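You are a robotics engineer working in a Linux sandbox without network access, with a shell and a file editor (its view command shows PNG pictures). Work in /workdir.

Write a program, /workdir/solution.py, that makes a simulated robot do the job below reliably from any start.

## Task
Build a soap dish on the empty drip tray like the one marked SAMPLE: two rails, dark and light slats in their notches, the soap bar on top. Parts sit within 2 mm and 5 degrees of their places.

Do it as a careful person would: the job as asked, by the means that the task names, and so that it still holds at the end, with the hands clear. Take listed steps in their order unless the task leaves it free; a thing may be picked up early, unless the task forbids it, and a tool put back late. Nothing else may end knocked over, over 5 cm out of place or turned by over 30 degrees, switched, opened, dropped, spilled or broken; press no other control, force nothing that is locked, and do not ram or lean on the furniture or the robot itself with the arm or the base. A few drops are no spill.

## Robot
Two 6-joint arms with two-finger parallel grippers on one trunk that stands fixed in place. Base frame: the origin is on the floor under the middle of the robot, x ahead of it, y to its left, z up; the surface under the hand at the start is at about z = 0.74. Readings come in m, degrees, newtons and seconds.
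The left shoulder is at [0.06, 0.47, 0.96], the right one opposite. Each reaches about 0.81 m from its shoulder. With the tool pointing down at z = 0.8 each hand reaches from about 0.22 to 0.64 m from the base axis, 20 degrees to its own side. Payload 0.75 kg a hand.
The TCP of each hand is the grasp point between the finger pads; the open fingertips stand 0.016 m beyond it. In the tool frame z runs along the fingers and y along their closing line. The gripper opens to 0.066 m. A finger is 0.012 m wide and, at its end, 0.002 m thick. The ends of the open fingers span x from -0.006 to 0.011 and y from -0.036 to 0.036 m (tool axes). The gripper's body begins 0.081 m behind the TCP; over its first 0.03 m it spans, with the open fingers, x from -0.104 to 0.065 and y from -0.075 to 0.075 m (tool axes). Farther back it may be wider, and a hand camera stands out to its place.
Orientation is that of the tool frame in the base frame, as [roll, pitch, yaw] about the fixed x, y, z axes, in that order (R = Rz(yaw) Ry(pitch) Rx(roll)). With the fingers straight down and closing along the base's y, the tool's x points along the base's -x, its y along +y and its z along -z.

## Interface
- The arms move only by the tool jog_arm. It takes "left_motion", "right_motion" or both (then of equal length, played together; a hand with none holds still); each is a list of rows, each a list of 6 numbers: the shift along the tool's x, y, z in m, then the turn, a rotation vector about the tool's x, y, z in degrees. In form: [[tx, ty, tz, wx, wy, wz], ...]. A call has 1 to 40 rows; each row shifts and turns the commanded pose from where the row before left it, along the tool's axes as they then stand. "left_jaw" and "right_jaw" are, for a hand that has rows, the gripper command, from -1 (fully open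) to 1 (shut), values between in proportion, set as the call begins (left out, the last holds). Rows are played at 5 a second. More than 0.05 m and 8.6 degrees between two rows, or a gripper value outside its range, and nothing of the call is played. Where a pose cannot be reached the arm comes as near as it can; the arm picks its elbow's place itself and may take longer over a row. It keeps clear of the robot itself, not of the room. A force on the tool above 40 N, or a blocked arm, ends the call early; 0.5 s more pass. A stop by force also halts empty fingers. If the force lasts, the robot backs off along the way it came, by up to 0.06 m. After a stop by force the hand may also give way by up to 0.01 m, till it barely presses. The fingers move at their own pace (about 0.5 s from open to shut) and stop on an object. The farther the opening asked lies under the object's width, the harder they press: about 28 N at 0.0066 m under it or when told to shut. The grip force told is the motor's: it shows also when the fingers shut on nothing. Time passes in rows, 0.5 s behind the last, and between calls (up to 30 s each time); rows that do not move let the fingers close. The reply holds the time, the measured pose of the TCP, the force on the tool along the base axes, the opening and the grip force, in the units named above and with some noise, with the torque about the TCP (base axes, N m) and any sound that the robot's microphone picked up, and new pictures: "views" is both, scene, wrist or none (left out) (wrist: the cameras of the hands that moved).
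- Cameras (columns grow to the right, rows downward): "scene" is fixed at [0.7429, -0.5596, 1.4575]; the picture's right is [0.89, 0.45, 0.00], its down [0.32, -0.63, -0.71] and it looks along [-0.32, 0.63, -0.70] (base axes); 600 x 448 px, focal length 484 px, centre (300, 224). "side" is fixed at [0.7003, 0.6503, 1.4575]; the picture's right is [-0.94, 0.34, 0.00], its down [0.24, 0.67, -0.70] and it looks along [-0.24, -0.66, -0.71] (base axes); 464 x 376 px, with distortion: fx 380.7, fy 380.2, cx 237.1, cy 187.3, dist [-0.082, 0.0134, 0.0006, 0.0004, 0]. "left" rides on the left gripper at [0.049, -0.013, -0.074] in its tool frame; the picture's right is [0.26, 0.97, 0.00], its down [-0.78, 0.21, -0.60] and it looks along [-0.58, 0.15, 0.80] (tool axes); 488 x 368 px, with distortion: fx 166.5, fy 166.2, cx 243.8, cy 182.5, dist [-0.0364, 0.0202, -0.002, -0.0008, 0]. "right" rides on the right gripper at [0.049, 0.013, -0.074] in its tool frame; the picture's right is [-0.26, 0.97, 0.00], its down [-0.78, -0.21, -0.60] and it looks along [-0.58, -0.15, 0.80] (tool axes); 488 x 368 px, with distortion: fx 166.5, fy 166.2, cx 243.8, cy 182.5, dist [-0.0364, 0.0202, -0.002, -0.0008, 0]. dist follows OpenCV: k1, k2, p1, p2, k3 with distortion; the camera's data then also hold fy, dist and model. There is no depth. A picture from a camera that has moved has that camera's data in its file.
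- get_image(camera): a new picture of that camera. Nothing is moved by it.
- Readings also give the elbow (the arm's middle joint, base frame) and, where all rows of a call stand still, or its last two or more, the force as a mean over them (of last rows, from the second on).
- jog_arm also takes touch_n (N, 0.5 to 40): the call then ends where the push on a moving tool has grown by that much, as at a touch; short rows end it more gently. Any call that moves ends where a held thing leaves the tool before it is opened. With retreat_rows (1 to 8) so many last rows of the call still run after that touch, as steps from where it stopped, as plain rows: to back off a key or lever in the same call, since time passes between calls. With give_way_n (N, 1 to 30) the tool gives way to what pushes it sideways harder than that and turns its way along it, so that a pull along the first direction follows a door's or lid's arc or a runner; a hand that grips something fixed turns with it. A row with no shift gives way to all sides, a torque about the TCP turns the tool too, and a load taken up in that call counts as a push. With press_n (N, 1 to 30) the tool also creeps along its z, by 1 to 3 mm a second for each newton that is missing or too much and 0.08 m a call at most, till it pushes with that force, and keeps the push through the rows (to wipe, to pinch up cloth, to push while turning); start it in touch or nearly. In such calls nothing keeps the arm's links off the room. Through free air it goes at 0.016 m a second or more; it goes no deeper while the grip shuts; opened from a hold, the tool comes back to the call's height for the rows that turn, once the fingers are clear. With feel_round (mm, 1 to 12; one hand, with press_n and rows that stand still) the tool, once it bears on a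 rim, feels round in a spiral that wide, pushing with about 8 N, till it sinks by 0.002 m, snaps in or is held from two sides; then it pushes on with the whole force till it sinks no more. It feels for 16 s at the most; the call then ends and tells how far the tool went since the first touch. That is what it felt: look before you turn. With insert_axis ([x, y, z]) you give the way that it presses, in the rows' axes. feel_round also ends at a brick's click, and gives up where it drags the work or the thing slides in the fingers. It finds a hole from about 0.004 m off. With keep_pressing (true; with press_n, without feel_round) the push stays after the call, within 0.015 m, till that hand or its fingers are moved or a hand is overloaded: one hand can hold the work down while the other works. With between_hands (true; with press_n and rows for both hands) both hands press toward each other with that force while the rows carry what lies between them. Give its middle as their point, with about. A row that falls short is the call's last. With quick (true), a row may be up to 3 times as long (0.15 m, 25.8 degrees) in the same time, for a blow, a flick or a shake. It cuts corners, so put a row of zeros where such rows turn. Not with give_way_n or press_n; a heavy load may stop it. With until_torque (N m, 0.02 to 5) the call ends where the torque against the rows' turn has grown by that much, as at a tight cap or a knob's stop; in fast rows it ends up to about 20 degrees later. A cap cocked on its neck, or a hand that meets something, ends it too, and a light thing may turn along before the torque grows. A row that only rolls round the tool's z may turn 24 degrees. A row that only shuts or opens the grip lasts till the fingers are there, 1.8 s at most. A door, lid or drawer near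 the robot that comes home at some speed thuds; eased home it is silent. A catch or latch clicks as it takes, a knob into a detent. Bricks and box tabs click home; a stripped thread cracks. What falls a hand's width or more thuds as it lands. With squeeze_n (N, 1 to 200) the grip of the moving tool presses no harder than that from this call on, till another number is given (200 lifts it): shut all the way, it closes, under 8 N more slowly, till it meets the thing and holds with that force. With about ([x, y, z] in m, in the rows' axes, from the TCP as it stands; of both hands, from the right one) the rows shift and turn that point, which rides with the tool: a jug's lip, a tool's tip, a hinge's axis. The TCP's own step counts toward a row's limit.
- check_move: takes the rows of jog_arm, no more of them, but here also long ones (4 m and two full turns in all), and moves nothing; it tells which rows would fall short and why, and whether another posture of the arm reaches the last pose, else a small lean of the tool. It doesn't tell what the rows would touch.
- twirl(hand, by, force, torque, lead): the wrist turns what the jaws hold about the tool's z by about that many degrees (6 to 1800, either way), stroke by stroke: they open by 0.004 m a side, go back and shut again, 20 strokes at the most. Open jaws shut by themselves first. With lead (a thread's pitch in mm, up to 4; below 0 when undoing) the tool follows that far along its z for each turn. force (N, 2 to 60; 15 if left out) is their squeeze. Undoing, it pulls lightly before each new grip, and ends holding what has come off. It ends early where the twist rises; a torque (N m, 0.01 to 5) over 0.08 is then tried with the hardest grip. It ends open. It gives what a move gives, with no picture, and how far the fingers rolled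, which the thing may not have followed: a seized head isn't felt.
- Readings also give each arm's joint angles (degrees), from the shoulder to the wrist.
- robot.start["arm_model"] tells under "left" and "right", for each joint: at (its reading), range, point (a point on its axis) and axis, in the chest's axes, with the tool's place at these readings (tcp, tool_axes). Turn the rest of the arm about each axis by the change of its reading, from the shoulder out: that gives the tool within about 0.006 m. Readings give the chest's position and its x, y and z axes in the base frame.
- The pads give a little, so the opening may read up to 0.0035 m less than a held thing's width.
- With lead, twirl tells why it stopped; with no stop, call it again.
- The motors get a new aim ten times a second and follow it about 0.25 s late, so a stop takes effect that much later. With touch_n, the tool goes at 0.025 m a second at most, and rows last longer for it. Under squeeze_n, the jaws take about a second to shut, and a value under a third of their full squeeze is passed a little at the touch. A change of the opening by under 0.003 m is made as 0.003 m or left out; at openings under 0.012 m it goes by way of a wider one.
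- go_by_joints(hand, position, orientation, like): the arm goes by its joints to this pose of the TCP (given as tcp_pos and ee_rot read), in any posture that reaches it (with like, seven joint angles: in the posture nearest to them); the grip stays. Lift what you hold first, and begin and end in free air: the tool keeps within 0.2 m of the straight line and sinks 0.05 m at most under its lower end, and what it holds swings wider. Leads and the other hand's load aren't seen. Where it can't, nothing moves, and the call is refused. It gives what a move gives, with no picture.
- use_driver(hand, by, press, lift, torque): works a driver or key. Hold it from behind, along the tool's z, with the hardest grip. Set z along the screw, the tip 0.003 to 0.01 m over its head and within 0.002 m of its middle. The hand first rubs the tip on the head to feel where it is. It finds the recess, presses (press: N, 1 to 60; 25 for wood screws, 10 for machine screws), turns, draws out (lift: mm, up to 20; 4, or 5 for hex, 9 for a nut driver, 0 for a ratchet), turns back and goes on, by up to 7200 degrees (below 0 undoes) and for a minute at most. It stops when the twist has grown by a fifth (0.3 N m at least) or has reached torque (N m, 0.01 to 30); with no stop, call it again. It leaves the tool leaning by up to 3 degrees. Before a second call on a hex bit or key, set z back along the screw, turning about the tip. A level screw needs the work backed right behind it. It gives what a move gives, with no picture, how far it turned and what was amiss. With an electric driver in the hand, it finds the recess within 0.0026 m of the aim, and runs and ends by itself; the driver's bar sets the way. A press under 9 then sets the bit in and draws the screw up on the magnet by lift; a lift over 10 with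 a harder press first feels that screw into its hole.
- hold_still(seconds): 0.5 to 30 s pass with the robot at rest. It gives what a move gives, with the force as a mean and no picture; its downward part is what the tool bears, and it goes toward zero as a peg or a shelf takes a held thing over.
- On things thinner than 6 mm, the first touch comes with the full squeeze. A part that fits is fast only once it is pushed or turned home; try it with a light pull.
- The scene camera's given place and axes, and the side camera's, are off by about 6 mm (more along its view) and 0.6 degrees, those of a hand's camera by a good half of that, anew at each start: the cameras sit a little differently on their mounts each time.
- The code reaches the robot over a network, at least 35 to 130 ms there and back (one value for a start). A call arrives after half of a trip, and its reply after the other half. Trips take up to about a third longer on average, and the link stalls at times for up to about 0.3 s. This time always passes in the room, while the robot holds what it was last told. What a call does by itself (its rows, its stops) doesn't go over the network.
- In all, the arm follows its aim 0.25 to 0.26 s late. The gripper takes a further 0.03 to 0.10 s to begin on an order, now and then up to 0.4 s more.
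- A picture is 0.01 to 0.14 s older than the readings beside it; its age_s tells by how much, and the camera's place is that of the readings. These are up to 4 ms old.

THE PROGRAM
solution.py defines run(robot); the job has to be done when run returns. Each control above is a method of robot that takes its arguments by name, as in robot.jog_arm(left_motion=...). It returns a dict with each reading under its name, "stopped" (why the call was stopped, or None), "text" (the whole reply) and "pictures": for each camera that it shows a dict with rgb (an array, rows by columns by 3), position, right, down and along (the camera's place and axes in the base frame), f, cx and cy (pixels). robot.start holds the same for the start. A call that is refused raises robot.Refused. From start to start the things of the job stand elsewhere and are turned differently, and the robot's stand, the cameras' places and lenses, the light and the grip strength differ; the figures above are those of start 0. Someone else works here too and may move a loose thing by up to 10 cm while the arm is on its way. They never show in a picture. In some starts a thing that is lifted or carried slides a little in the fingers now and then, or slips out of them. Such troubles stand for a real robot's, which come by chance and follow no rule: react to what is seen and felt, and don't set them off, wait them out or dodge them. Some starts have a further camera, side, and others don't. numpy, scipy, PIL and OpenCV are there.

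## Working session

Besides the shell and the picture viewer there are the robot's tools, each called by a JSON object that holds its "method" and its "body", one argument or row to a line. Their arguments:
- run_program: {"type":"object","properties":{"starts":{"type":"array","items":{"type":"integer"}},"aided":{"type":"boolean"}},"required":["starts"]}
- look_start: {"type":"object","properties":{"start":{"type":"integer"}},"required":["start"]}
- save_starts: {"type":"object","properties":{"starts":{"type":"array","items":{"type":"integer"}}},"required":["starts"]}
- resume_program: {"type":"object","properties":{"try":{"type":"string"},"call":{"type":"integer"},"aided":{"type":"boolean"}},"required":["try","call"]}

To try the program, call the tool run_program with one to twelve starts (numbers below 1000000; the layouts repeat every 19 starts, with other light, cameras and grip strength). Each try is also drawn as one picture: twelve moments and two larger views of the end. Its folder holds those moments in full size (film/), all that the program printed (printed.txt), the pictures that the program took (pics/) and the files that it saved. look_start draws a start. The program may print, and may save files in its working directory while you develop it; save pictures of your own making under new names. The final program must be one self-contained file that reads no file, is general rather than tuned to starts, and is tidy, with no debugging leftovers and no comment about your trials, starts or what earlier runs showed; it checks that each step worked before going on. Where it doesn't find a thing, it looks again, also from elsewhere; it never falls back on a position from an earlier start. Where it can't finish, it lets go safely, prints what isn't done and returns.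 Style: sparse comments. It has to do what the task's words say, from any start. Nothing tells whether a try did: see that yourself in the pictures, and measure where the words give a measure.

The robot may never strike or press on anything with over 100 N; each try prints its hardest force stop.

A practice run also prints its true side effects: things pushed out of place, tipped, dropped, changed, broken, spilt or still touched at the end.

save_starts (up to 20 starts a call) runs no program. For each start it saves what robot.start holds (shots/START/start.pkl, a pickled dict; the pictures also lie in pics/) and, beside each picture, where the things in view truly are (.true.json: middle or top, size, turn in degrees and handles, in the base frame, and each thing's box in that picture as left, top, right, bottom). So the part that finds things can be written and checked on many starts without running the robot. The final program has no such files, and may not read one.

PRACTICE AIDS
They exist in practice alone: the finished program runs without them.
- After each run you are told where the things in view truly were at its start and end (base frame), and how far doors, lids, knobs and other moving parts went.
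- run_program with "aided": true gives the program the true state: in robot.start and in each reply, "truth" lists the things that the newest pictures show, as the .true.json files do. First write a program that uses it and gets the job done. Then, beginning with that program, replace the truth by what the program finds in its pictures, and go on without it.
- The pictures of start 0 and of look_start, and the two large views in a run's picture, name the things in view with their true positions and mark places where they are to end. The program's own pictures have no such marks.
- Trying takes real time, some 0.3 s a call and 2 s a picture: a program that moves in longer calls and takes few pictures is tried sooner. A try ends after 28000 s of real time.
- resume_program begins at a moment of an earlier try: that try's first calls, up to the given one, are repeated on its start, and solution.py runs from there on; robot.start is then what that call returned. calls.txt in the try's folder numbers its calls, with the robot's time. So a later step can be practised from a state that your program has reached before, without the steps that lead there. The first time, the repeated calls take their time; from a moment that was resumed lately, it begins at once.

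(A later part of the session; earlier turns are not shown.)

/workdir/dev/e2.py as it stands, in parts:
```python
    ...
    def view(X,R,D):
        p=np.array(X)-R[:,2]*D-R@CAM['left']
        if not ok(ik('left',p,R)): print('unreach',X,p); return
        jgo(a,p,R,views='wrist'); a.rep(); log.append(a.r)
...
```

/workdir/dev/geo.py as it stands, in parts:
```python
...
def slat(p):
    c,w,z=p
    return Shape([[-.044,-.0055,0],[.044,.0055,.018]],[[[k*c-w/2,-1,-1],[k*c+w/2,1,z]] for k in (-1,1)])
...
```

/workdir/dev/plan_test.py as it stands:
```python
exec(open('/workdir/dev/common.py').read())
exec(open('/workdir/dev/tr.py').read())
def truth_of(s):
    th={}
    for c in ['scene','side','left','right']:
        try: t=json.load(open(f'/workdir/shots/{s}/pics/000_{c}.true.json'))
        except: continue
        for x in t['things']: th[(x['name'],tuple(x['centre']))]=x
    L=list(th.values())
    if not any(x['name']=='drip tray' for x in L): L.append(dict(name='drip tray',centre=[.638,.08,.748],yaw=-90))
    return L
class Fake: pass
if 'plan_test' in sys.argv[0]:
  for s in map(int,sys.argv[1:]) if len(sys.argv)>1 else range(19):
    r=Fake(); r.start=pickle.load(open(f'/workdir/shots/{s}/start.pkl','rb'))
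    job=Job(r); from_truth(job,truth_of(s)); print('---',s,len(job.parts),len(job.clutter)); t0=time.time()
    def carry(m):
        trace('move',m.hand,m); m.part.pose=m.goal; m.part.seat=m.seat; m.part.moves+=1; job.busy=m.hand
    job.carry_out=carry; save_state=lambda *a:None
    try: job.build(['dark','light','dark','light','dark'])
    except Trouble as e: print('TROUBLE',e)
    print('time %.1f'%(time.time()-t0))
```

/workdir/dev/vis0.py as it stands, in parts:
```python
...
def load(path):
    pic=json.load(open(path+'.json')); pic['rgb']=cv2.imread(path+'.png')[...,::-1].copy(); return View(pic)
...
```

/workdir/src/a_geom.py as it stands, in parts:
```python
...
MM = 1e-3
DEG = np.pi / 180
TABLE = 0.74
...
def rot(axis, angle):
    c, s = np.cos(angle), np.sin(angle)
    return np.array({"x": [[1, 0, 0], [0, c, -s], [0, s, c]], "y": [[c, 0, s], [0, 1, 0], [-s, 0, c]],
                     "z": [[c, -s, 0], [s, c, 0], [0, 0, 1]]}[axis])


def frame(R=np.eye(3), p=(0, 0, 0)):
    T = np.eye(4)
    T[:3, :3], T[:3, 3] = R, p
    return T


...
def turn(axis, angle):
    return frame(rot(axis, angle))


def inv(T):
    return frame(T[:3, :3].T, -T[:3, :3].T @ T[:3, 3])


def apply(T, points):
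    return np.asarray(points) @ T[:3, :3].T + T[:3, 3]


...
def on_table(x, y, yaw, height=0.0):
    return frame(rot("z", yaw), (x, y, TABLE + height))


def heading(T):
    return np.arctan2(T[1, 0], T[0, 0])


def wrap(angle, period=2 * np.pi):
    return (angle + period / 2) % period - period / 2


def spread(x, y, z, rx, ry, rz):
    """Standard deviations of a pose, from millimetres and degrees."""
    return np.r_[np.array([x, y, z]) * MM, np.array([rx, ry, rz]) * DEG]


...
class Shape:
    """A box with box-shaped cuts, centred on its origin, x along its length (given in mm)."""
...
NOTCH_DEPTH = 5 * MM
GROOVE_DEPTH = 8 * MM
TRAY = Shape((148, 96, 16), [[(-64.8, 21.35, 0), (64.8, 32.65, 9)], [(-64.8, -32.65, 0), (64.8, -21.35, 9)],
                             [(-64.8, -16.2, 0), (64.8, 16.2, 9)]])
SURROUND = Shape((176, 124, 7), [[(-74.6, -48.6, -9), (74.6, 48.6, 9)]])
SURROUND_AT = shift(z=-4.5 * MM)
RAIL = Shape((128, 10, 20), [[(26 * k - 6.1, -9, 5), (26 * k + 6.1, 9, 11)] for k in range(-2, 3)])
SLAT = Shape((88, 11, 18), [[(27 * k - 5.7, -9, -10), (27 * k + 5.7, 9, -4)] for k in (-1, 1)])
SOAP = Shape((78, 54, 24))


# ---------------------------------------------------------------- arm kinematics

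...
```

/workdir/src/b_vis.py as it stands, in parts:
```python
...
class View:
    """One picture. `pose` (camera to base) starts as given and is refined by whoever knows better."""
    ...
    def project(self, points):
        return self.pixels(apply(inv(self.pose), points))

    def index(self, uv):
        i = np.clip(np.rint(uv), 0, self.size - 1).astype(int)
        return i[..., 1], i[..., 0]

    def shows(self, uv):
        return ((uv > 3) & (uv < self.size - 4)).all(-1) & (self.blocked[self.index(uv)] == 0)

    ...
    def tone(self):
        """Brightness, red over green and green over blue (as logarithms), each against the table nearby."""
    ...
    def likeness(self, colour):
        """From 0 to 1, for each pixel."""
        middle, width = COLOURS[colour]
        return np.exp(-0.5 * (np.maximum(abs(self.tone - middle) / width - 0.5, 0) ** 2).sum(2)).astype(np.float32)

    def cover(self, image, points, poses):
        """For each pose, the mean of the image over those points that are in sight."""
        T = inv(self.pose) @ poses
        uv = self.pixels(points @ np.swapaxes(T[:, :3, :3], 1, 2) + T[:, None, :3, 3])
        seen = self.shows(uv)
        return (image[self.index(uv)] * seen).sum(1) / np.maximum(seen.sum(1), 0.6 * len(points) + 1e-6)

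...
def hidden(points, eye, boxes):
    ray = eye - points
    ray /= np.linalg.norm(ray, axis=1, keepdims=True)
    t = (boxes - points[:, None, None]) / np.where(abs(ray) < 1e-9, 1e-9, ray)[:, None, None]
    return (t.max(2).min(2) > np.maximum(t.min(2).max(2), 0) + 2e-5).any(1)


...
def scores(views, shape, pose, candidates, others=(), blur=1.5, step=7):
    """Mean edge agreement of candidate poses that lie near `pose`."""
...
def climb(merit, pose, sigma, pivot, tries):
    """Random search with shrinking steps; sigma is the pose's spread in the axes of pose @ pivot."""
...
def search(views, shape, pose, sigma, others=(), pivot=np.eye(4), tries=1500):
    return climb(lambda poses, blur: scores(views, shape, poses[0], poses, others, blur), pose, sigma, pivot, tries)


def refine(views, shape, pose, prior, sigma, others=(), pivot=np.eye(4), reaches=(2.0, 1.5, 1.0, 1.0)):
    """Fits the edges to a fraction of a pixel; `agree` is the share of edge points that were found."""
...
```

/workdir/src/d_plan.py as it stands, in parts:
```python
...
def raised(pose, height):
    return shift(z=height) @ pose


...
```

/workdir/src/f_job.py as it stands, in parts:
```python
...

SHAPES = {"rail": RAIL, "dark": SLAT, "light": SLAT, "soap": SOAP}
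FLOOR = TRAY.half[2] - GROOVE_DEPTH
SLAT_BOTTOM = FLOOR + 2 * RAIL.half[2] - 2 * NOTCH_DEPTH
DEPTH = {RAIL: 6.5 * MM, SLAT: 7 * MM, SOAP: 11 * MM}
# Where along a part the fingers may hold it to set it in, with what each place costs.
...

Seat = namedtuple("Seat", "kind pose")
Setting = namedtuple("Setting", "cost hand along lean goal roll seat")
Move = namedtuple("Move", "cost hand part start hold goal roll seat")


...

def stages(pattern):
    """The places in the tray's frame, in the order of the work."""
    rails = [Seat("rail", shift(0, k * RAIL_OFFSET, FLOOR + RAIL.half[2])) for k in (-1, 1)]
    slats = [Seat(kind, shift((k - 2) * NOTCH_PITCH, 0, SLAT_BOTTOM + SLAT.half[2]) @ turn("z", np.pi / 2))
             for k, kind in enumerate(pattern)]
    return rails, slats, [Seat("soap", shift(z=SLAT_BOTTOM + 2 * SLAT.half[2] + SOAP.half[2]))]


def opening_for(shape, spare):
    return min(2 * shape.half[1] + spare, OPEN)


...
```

View /workdir/dev/z.png

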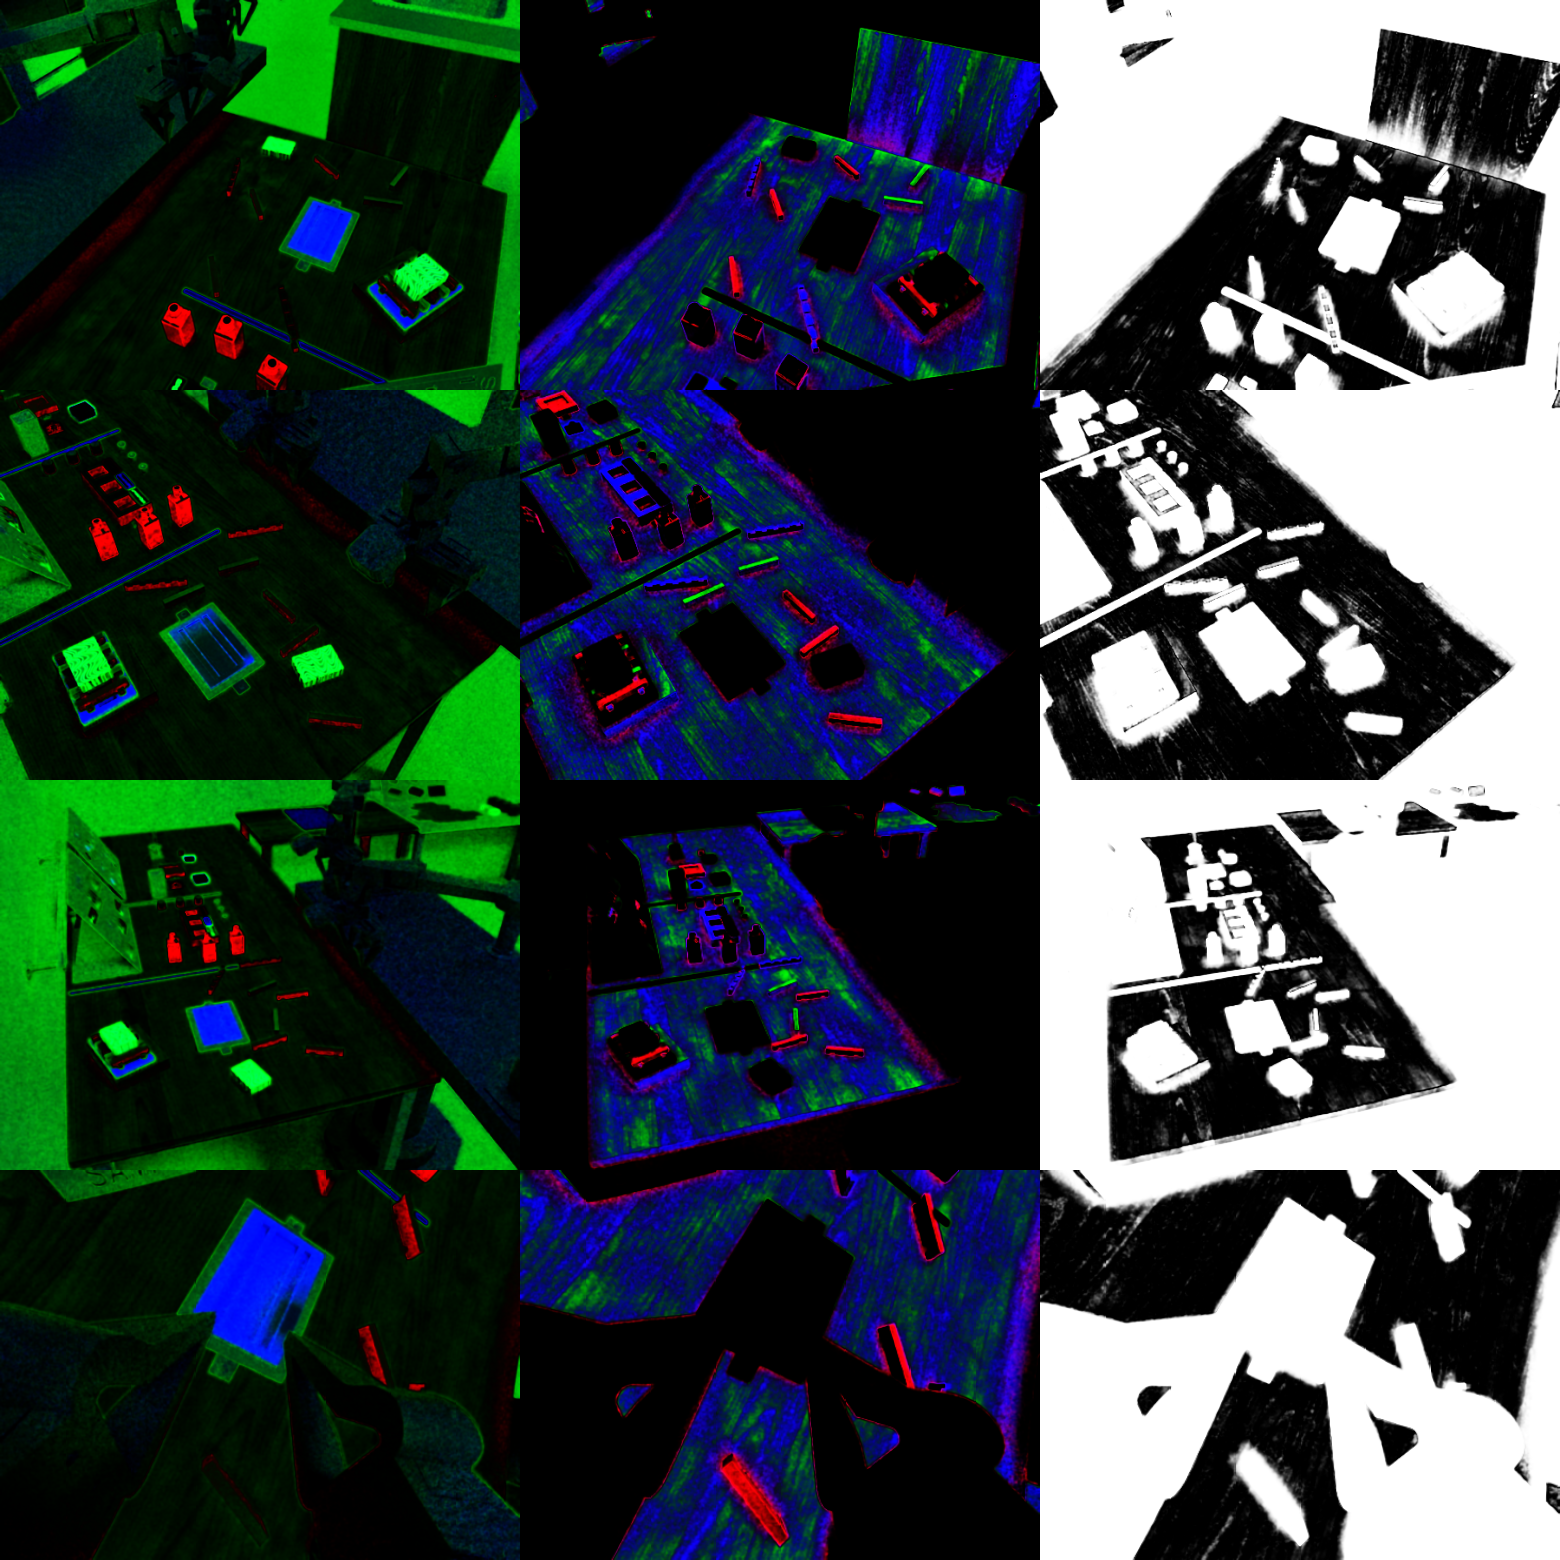

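```bash
cd /workdir && cat > src/e_find.py <<'EOF'


# ---------------------------------------------------------------- finding things

SHAPES = {"rail": RAIL, "dark": SLAT, "light": SLAT, "soap": SOAP}
CELL = 3 * MM
GRID = np.stack(np.meshgrid(np.arange(0.2, 0.98, CELL), np.arange(-0.48, 0.46, CELL), indexing="ij"), -1)
SAMPLE_BLOCK = 32 * MM
Sighting = namedtuple("Sighting", "merit kind pose")


def outline(half_x, half_y, z, count=8):
    """Points round a level rectangle."""
    u = np.arange(count) * 2 / count - 1
    ring = np.concatenate([np.c_[u, -np.ones(count)], np.c_[np.ones(count), u]])
    return np.c_[np.vstack([ring, -ring]) * [half_x, half_y], np.full(4 * count, z)]


def lattice(half, counts):
    return np.array(list(product(*(np.linspace(-h, h, n) for h, n in zip(half, counts)))))


def peaks(view, image, height, half, rim, count):
    """Level poses at which the image fills a rectangle at that height, and not the rim (from, to) round it."""
    uv = view.project(np.dstack([GRID, np.full(GRID.shape[:2], TABLE + height)]))
    top = (image[view.index(uv)] * view.shows(uv)).astype(np.float32)
    span = np.arange(-36, 37) * CELL
    x, y = np.meshgrid(span, span, indexing="ij")
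    yaws, maps = np.arange(0, 180, 7.5) * DEG, []
    for yaw in yaws:
        out = np.maximum(abs(x * np.cos(yaw) + y * np.sin(yaw)) - half[0], abs(y * np.cos(yaw) - x * np.sin(yaw)) - half[1])
        inner, outer = out <= 0, (out > rim[0]) & (out < rim[1])
        maps.append(cv2.filter2D(top, -1, inner / inner.sum() - outer / outer.sum()))
    best, which = np.max(maps, 0), np.argmax(maps, 0)
    cells = np.argwhere((best >= cv2.dilate(best, np.ones((11, 11)))) & (best > 0.2))
    cells = sorted(map(tuple, cells), key=lambda cell: -best[cell])[:count]
    return [on_table(*GRID[cell], yaws[which[cell]]) for cell in cells]


def tray_merit(view, poses):
    """Teal inside the tray's outline and none round it, in a frame that is not table."""
    teal, thing = np.clip((-view.tone @ [0, 1, 0.5] - 0.36) / 0.14, 0, 1), 1 - view.likeness("table")
    inside, frame_top, table = (np.vstack([outline(*(TRAY.half[:2] + k * MM), z * MM) for k, z in rings]) for rings in (
        ((-1.5, 8), (-4, 8), (-12, 8), (-30, 8)), ((2, 8), (4, 4), (9, -1)), ((20, -6), (26, -8))))
    return (3 * (view.cover(teal, inside, poses) - view.cover(teal, frame_top, poses))
            + view.cover(thing, frame_top, poses) - view.cover(thing, table, poses))


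def fit_tray(view, guess, sigma, others=(), pivot=np.eye(4), tries=3000):
    rough = climb(lambda poses, blur: tray_merit(view, poses), guess, sigma, pivot, tries)
    others = [(SURROUND, rough @ SURROUND_AT), *others]
    close = search([view], TRAY, rough, np.minimum(sigma, spread(2, 2, 3, 1.5, 1.5, 1)), others)
    return refine([view], TRAY, close, guess, 2 * sigma, others, pivot)


def find_tray(view):
    """The empty tray's pose on the table, as a fit."""
    tint = np.clip((-view.tone @ [0, 1, 0.5] - 0.25) / 0.2, 0, 1)
    fits = [fit_tray(view, raised(pose, TRAY.half[2]), spread(6, 6, 0.1, 0.1, 0.1, 4), tries=900)
            for pose in peaks(view, tint, 2 * TRAY.half[2], TRAY.half, (18 * MM, 30 * MM), 3)]
    return max(fits, key=lambda fit: fit.agree * tray_merit(view, fit.pose[None])[0], default=None)


def colour_of(view, shape, pose):
    """The mean tone of the face that lies uppermost."""
    up = pose[2, :3].round()
    uv = view.project(apply(pose, lattice(shape.half * (0.85, 0.5, 0.5) * (up == 0), (15, 3, 3)) + up * shape.half))
    seen = view.shows(uv)
    return view.tone[view.index(uv[seen])].mean(0) if seen.any() else np.full(3, 9.0)


def kind_of(view, shape, pose):
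    """The kind of part with that shape whose colour is nearest, and how far off it is."""
    colour = colour_of(view, shape, pose)
    return min((np.linalg.norm((colour - COLOURS[kind][0]) / COLOURS[kind][1]), kind) for kind in SHAPES if SHAPES[kind] is shape)[::-1]


def part_merit(view, shape, pose, thing, others=()):
    """Judges poses near this one by edges, by a filled outline and by bare table round it."""
    eye = apply(inv(pose), view.pose[:3, 3])
    pixel = np.linalg.norm(eye) / view.f[0]
    around = np.vstack([outline(*(shape.half[:2] + k * pixel + MM), z * (shape.half[2] + k * pixel + MM), 12)
                        for k, z in product((1.5, 3), (-1, 1))])
    around = around[~hidden(2 * around - eye, eye, np.array([[-shape.half - pixel, shape.half + pixel]]))]
    inside = lattice(shape.half - 0.7 * pixel, (12, 2, 3))
    ends = abs(around[:, 0]) > shape.half[0]

    def merit(poses, blur):
        rim = 0.7 * view.cover(thing, around, poses) + 0.3 * view.cover(thing, around[ends], poses)
        return scores([view], shape, pose, poses, others, min(blur, 1.5), 4) + view.cover(thing, inside, poses) - rim
    return merit


def sight(view, shape, guess, sigma, thing, tries=600):
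    """Settles a rough pose on what the view shows there; sigma counts along the table."""
    pivot = frame(guess[:3, :3].T @ rot("z", heading(guess)))
    pose = climb(part_merit(view, shape, guess, thing), guess, sigma, pivot, tries)
    fit = refine([view], shape, pose, pose, np.minimum(sigma, spread(2, 1, 9, 9, 9, 1)), pivot=pivot, reaches=(1.0, 1.0))
    kind, off = kind_of(view, shape, fit.pose)
    merit = part_merit(view, shape, fit.pose, thing)(fit.pose[None], 1.0)[0] + 0.4 * fit.agree - 0.25 * max(off - 1.5, 0)
    return Sighting(merit, kind, fit.pose)


def wooden(view):
    """From 0 to 1: pixels that may belong to a rail or a slat."""
    bright, red, green = np.moveaxis(view.tone, 2, 0)
    apart = np.sqrt((np.where(bright < 0, bright / 0.42, bright / 0.2)) ** 2 + (red / 0.08) ** 2 + (green / 0.15) ** 2)
    return np.clip(1.6 * apart - 0.6, 0, 1) * np.clip((red + 0.5 * green + 0.24) / 0.08, 0, 1)


def soapy(view):
    bright, red, green = np.moveaxis(cv2.blur(view.tone, (3, 3)), 2, 0)
    return np.clip((-red - 0.12) / 0.12, 0, 1) * np.clip((green + 0.32) / 0.08, 0, 1)


def lying(shape, x, y, yaw, quarters=0):
    """A part on the table, rolled over by so many quarter turns."""
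    return on_table(x, y, yaw, shape.half[2 - quarters % 2]) @ turn("x", quarters * np.pi / 2)


def find_parts(view, postures=(0,)):
    """All that looks like a rail, a slat or a soap bar on the table."""
    found = []
    for shapes, thing, half, rim, count in (((RAIL, SLAT), wooden(view), (0.04, 0.005), (0.013, 0.025), 24),
                                            ((SOAP,), soapy(view), SOAP.half, (0.012, 0.024), 3)):
        for rough, shape, quarters in product(peaks(view, thing, 0.012, half, rim, count), shapes, postures):
            if not (shape is SOAP and quarters):
                sigma = spread(16 if shape is RAIL else 7, 4, 0.1, 0.1, 0.1, 6)
                found.append(sight(view, shape, lying(shape, *rough[:2, 3], heading(rough), quarters), sigma, thing))
    return found


def find_sample(view):
    """The sample's tray, found by the soap bar that lies high on it."""
    thing, teal, found = soapy(view), view.likeness("teal"), []
    top = stages(["dark"] * 5)[2][0].pose
    height = SAMPLE_BLOCK + TRAY.half[2] + top[2, 3]
    for rough in peaks(view, thing, height, SOAP.half, (0.012, 0.024), 3):
        merit, _, pose = sight(view, SOAP, raised(rough, height), spread(5, 5, 0.1, 0.1, 0.1, 8), thing)
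        tray = pose @ inv(top)
        rim = view.cover(teal, outline(*(TRAY.half[:2] - 5 * MM), TRAY.half[2]), tray[None])[0]
        found += [Sighting(merit + rim, "sample", tray)] if rim > 0.15 else []
    return max(found, key=lambda s: s.merit, default=None)


def slat_tones(view, sample):
    """For each of the sample's slats, the brightness of the ends that show beside the soap."""
    soap, tones = sample @ stages(["dark"] * 5)[2][0].pose, []
    for seat in stages(["dark"] * 5)[1]:
        points = apply(sample @ seat.pose, list(product(np.array([-40, -36, -32, 32, 36, 40]) * MM, (-2 * MM, 0, 2 * MM), [SLAT.half[2]])))
        points = points[~hidden(apply(inv(soap), points), apply(inv(soap), view.pose[:3, 3]), SOAP.boxes * 1.05)]
        uv = view.project(points)
        tones.append(list(view.tone[view.index(uv[view.shows(uv)])][:, 0]))
    return tones


def find_bottles(view):
    """Upright poses of the tall brown bottles that stand near the work."""
    brown, column = view.likeness("bottle"), 0
    for z in np.arange(5, 70, 10) * MM:
        uv = view.project(np.dstack([GRID, np.full(GRID.shape[:2], TABLE + z)]))
        column = column + brown[view.index(uv)] * view.shows(uv) / 7
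    column = cv2.blur(column, (11, 11))
    cells = np.argwhere((column >= cv2.dilate(column, np.ones((31, 31)))) & (column > 0.42))
    return [Sighting(column[i, j], "bottle", on_table(*GRID[i, j], 0, 0.05)) for i, j in cells]
EOF
python - <<'EOF'
s=open('/workdir/src/f_job.py').read()
s=s.replace('SHAPES = {"rail": RAIL, "dark": SLAT, "light": SLAT, "soap": SOAP}\n','')
a=s.index('def stages('); b=s.index('def opening_for(')
st=s[a:b]; s=s[:a]+s[b:]
fl='FLOOR = TRAY.half[2] - GROOVE_DEPTH\nSLAT_BOTTOM = FLOOR + 2 * RAIL.half[2] - 2 * NOTCH_DEPTH\n'
s=s.replace(fl,'').replace('Seat = namedtuple("Seat", "kind pose")\n','')
open('/workdir/src/f_job.py','w').write(s)
g=open('/workdir/src/a_geom.py').read()
g=g.replace('SOAP = Shape((78, 54, 24))\n\n\n','SOAP = Shape((78, 54, 24))\nSHAPES = {"rail": RAIL, "dark": SLAT, "light": SLAT, "soap": SOAP}\n'+fl+'Seat = namedtuple("Seat", "kind pose")\n\n\n'+st)
open('/workdir/src/a_geom.py','w').write(g)
e=open('/workdir/src/e_find.py').read()
e=e.replace('SHAPES = {"rail": RAIL, "dark": SLAT, "light": SLAT, "soap": SOAP}\n','')
open('/workdir/src/e_find.py','w').write(e)
EOF
cat > dev/t6.py <<'EOF'
exec(open('/workdir/dev/common.py').read())
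exec(open('/workdir/dev/plan_test.py').read())
R={}
for s in map(int,sys.argv[2:]):
    st=pickle.load(open(f'shots/{s}/start.pkl','rb')); th=truth_of(s)
    for c in ('scene','side'):
        if c not in st['pictures']: continue
        v=View(st['pictures'][c]); t0=time.time()
        f=find_tray(v); t1=time.time(); sm=find_sample(v); bo=find_bottles(v); t2=time.time(); P=find_parts(v); t3=time.time()
        t=[x for x in th if x['name']=='drip tray'][0]
        print(s,c,'tray %.2f %.2f'%(f.agree,tray_merit(v,f.pose[None])[0]),(f.pose[:2,3]-t['centre'][:2])/MM,'%.1f'%(wrap(heading(f.pose)+np.pi/2,np.pi)/DEG),'| sample',sm and ('%.2f'%sm.merit,sm.pose[:2,3]/MM,round(heading(sm.pose)/DEG),np.array([np.median(x) if x else 9 for x in slat_tones(v,sm.pose)])),
          '| bottles',[(round(float(b.merit),2),((b.pose[:2,3]-t['centre'][:2])/MM).round().astype(int).tolist()) for b in bo],'t %.1f %.1f %.1f'%(t1-t0,t2-t1,t3-t2),flush=True)
        R[s,c]=(tuple(f),sm and tuple(sm),[tuple(b) for b in bo],[tuple(p) for p in P])
pickle.dump(R,open(f'/tmp/det{sys.argv[1]}.pkl','wb'))
EOF
export OMP_NUM_THREADS=1 OPENBLAS_NUM_THREADS=1; python dev/t6.py a 0 1 2 3 4 5 6 7 8 9 > /tmp/a.txt 2>&1 & python dev/t6.py b 10 11 12 13 14 15 16 17 18 > /tmp/b.txt 2>&1; wait; cat /tmp/a.txt /tmp/b.txt | sed 's/array//g'
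```

```text
0 scene tray 0.95 2.93 [2.2 9.1] 0.2 | sample ('2.19', ([805.6, -42. ]), 61, ([-0.6,  0. , -1.1, -0.2, -0.7], dtype=float32)) | bottles [(0.75, [-139, -324]), (0.71, [-55, -303]), (0.65, [44, -327])] t 1.0 0.4 2.9
0 side tray 0.99 3.07 [0.8 8.9] 0.0 | sample ('2.19', ([800.8, -42.8]), 60, ([-0.5,  0. , -0.8,  0.2, -0.6], dtype=float32)) | bottles [(0.91, [-139, -318]), (0.89, [-52, -303]), (0.88, [47, -327])] t 0.7 0.3 2.7
1 scene tray 0.82 3.19 [-16.2   5. ] 0.5 | sample ('2.33', ([808.6, -61.9]), 70, ([-0.5,  0. , -0.9,  0. , -0.7], dtype=float32)) | bottles [(0.76, [-157, -328]), (0.7, [-67, -307])] t 1.0 0.4 3.0
1 side tray 0.92 2.90 [-1.4  3.9] -0.3 | sample ('2.16', ([819.3, -65. ]), 69, ([-0.6,  0.1, -0.8,  0. , -0.6], dtype=float32)) | bottles [(0.93, [-142, -322]), (0.89, [-52, -301]), (0.91, [44, -334])] t 0.8 0.3 2.5
2 scene tray 0.82 3.08 [8.8 3.9] -0.0 | sample ('2.21', ([826.3,  21.2]), 69, ([-0.5,  0.1, -0.8,  0.2, -0.6], dtype=float32)) | bottles [(0.8, [-130, -319]), (0.87, [-43, -298]), (0.86, [53, -331])] t 0.9 0.4 2.7
2 side tray 0.93 3.07 [5.2 5.9] 0.2 | sample ('2.22', ([824.9,  25.5]), 69, ([-0.7, -0.1, -1. , -0.1, -0.7], dtype=float32)) | bottles [(0.79, [-133, -325]), (0.75, [-49, -304]), (0.68, [50, -334])] t 0.7 0.3 2.8
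3 scene tray 0.87 2.95 [-4.5 12.9] -0.2 | sample ('2.33', ([778.9,  51.9]), 92, ([-0.6,  0.2, -0.8,  0.2, -0.6], dtype=float32)) | bottles [(0.76, [-145, -315]), (0.73, [-52, -297]), (0.64, [47, -324])] t 0.9 0.4 2.7
3 side tray 0.96 2.80 [-1.3 -2. ] 0.1 | sample ('2.18', ([781.2,  36.4]), 90, ([-0.6, -0.1, -0.9, -0. , -0.6], dtype=float32)) | bottles [(0.89, [-142, -333]), (0.86, [-52, -312]), (0.87, [47, -345])] t 0.7 0.3 2.6
4 scene tray 0.88 2.90 [13.1  6.4] 0.1 | sample ('2.35', ([757.7, 121.8]), 101, ([-0.7, -0. , -1. ,  0.2, -0.6], dtype=float32)) | bottles [(0.87, [-127, -319]), (0.85, [-37, -298]), (0.88, [59, -331])] t 1.0 0.4 3.1
4 side tray 0.93 2.72 [-0.6  2.5] 0.1 | sample ('2.13', ([744.8, 117.7]), 101, ([-0.6, -0.2, -1. , -0.1, -0.8], dtype=float32)) | bottles [(0.85, [-142, -325]), (0.88, [-52, -307]), (0.89, [47, -337])] t 0.7 0.3 2.5
5 scene tray 0.88 2.86 [ 7.5 30. ] -0.0 | sample ('2.09', ([791.6,  11.1]), 52, ([-0.5,  0.1, -0.8,  0.2, -0.7], dtype=float32)) | bottles [(0.9, [-130, -295]), (0.89, [-40, -277]), (0.9, [56, -307])] t 0.9 0.4 2.8
5 side tray 0.99 3.05 [2.2 1.7] -0.0 | sample ('2.24', ([790.4, -10.4]), 52, ([-0.6, -0.1, -1.2, -0.2, -0.8], dtype=float32)) | bottles [(0.77, [-142, -331]), (0.77, [-49, -310]), (0.76, [50, -340])] t 0.8 0.4 2.8
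6 scene tray 0.95 2.97 [ 1.9 -6.8] -0.1 | sample ('2.15', ([753.7,  70.9]), 106, ([-0.6,  0.1, -0.7,  0.1, -0.6], dtype=float32)) | bottles [(0.85, [-139, -336]), (0.53, [-67, -306])] t 1.0 0.4 2.9
6 side tray 0.93 2.74 [2.1 0.9] 0.3 | sample ('2.15', ([754.2,  77.3]), 105, ([-0.5, -0.1, -1. ,  0.1, -0.5], dtype=float32)) | bottles [(0.89, [-139, -333]), (0.91, [-46, -312]), (0.89, [50, -342])] t 0.7 0.3 2.6
7 scene tray 1.00 3.11 [ 1.7 19.7] 0.4 | sample ('2.14', ([822.4,  -1.9]), 80, ([-0.5,  0. , -0.7,  0.2, -0.5], dtype=float32)) | bottles [(0.88, [-136, -304]), (0.87, [-49, -286]), (0.89, [50, -319])] t 0.9 0.4 2.8
7 side tray 0.95 2.72 [-2.   8.6] -0.4 | sample ('2.15', ([821.2, -15. ]), 78, ([-0.7, -0. , -0.9, -0.1, -0.5], dtype=float32)) | bottles [(0.96, [-142, -328]), (0.95, [-49, -307]), (0.93, [44, -340])] t 0.7 0.3 2.6
8 scene tray 0.89 2.69 [-12.7  -5.3] -0.6 | sample ('2.12', ([796.2,  25.2]), 120, ([-0.6,  0. , -0.8,  0.1, -0.5], dtype=float32)) | bottles [(0.91, [-157, -349]), (0.89, [-67, -319]), (0.9, [35, -355])] t 0.9 0.4 2.9
8 side tray 0.99 2.92 [-7.7 11.4] 0.0 | sample ('2.25', ([798.1,  44. ]), 119, ([-0.7,  0.1, -0.8,  0.2, -0.5], dtype=float32)) | bottles [(0.79, [-148, -319]), (0.88, [-55, -304]), (0.83, [38, -331])] t 0.7 0.3 2.7
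9 scene tray 0.87 3.34 [-2.4 -5.7] 0.1 | sample ('2.26', ([843.9, 147.7]), 73, ([-0.6, -0.1, -1.2, -0.2, -0.7], dtype=float32)) | bottles [(0.81, [-144, -332]), (0.7, [-57, -308])] t 0.9 0.4 2.8
9 side tray 0.99 3.06 [3.1 0.1] 0.2 | sample ('2.33', ([852.6, 155.2]), 72, ([-0.7,  0. , -0.9,  0.1, -0.7], dtype=float32)) | bottles [(0.9, [-138, -335]), (0.9, [-48, -329]), (0.89, [51, -362])] t 0.8 0.3 2.8
10 scene tray 0.83 2.67 [ -3.9 -20.4] -0.0 | sample ('2.05', ([774.8, -53.4]), 58, ([-0.6, -0. , -0.9, -0. , -0.5], dtype=float32)) | bottles [(0.93, [-139, -344]), (0.87, [-46, -323]), (0.86, [44, -356])] t 0.8 0.4 2.8
10 side tray 1.00 2.65 [-2.5  8.6] 0.3 | sample ('1.96', ([776.7, -37.6]), 65, ([-0.3, -0.3, -0.9, -0.7, -0.7], dtype=float32)) | bottles [(0.61, [-142, -323]), (0.86, [-52, -302]), (0.83, [44, -332])] t 0.6 0.3 2.5
11 scene tray 0.91 2.79 [2.4 1.4] -0.1 | sample ('1.96', ([767. ,  93.6]), 83, ([-0.7, -0.2, -0.9, -0.1, -0.6], dtype=float32)) | bottles [(0.92, [-136, -338]), (0.92, [-46, -320]), (0.91, [50, -341])] t 0.8 0.4 2.8
11 side tray 0.96 2.47 [-10.4   2.5] 0.2 | sample ('1.76', ([753.2, 101.4]), 83, ([-0.9, -0.3, -1. , -0.2, -0.3], dtype=float32)) | bottles [(0.85, [-145, -314]), (0.85, [-55, -305]), (0.84, [38, -332])] t 0.6 0.3 2.4
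12 scene tray 0.99 3.46 [-7.9  8.9] 0.6 | sample ('2.21', ([788.5, -67.7]), 74, ([-0.6, -0. , -1. , -0.1, -0.7], dtype=float32)) | bottles [(0.75, [-145, -317]), (0.69, [-58, -296])] t 1.0 0.4 3.0
12 side tray 0.81 2.94 [-0.5 10.6] 0.2 | sample ('2.14', ([795.9, -62.5]), 76, ([-0.4, -0. , -0.7,  0. , -0.6], dtype=float32)) | bottles [(0.91, [-139, -320]), (0.89, [-49, -296]), (0.89, [47, -326])] t 0.7 0.3 2.7
13 scene tray 0.90 2.94 [-10.  -17.7] 1.3 | sample ('1.97', ([769.8,   4. ]), 85, ([-0.7,  0. , -0.9,  0. , -0.6], dtype=float32)) | bottles [(0.63, [-46, -295])] t 0.9 0.4 2.8
13 side tray 0.92 2.65 [4.  7.8] 0.3 | sample ('2.20', ([790. ,  10.8]), 86, ([-0.5,  0. , -0.8, -0.1, -0.6], dtype=float32)) | bottles [(0.93, [-136, -337]), (0.93, [-46, -313]), (0.94, [56, -358])] t 0.7 0.3 2.6
14 scene tray 0.90 3.04 [-2.  -2.5] 0.2 | sample ('2.11', ([821.3,   9.4]), 92, ([-0.5, -0. , -0.9,  0.1, -0.5], dtype=float32)) | bottles [(0.9, [-139, -325]), (0.87, [-52, -304]), (0.91, [44, -337])] t 0.9 0.4 2.9
14 side tray 0.95 2.80 [-0.3 -1.4] -0.2 | sample ('2.13', ([829. ,  12.9]), 91, ([-0.6, -0.2, -0.8,  0. , -0.5], dtype=float32)) | bottles [(0.86, [-142, -340]), (0.91, [-52, -319]), (0.85, [44, -352])] t 0.7 0.3 2.7
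15 scene tray 0.96 3.23 [9.8 0.7] -0.7 | sample ('2.27', ([796.8, -93.1]), 102, ([-0.6,  0.2, -0.9,  0. , -0.8], dtype=float32)) | bottles [] t 1.0 0.4 3.1
15 side tray 0.94 2.81 [-7.5 -4.7] -0.1 | sample ('2.21', ([781.4, -97.8]), 103, ([-0.6, -0.2, -0.9, -0. , -0.6], dtype=float32)) | bottles [(0.9, [-151, -347]), (0.89, [-58, -320]), (0.91, [41, -350])] t 0.7 0.3 2.7
16 scene tray 0.99 3.00 [  3.2 -10.5] -0.5 | sample ('2.08', ([772.7,  -7.9]), 85, ([-0.7, -0.1, -0.8,  0.2, -0.6], dtype=float32)) | bottles [(0.42, [-151, -314])] t 0.9 0.4 3.0
16 side tray 0.97 2.73 [-2.3  4.8] 0.3 | sample ('2.19', ([765.5,   7.3]), 85, ([-0.6, -0.1, -1. ,  0.1, -0.5], dtype=float32)) | bottles [(0.88, [-142, -326]), (0.85, [-52, -302]), (0.91, [44, -332])] t 0.8 0.4 3.0
17 scene tray 0.91 2.76 [ 1.7 23.4] -0.0 | sample ('2.34', ([823. ,  72.8]), 110, ([-0.7,  0.1, -0.8,  0.2, -0.6], dtype=float32)) | bottles [(0.84, [-139, -319]), (0.91, [-46, -301]), (0.86, [47, -331])] t 0.9 0.4 2.8
17 side tray 0.97 2.81 [-3.1  9.3] -0.1 | sample ('2.17', ([814.7,  53.4]), 108, ([-0.6, -0.5, -1.2,  0. , -0.6], dtype=float32)) | bottles [(0.82, [-142, -316]), (0.91, [-55, -295]), (0.9, [41, -328])] t 0.7 0.3 2.7
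18 scene tray 0.96 1.65 [-4.2  3.5] 0.1 | sample ('2.17', ([784.4, -18.6]), 86, ([-0.6, -0. , -0.8,  0.2, -0.4], dtype=float32)) | bottles [(0.86, [-145, -324]), (0.83, [-55, -303]), (0.87, [41, -333])] t 1.0 0.4 3.0
18 side tray 0.95 3.33 [-6.6  0.6] -0.0 | sample ('2.24', ([780.6, -22.4]), 86, ([-0.6, -0.1, -1.1,  0. , -0.6], dtype=float32)) | bottles [(0.89, [-145, -330]), (0.79, [-61, -309]), (0.71, [35, -339])] t 0.8 0.3 2.8
```

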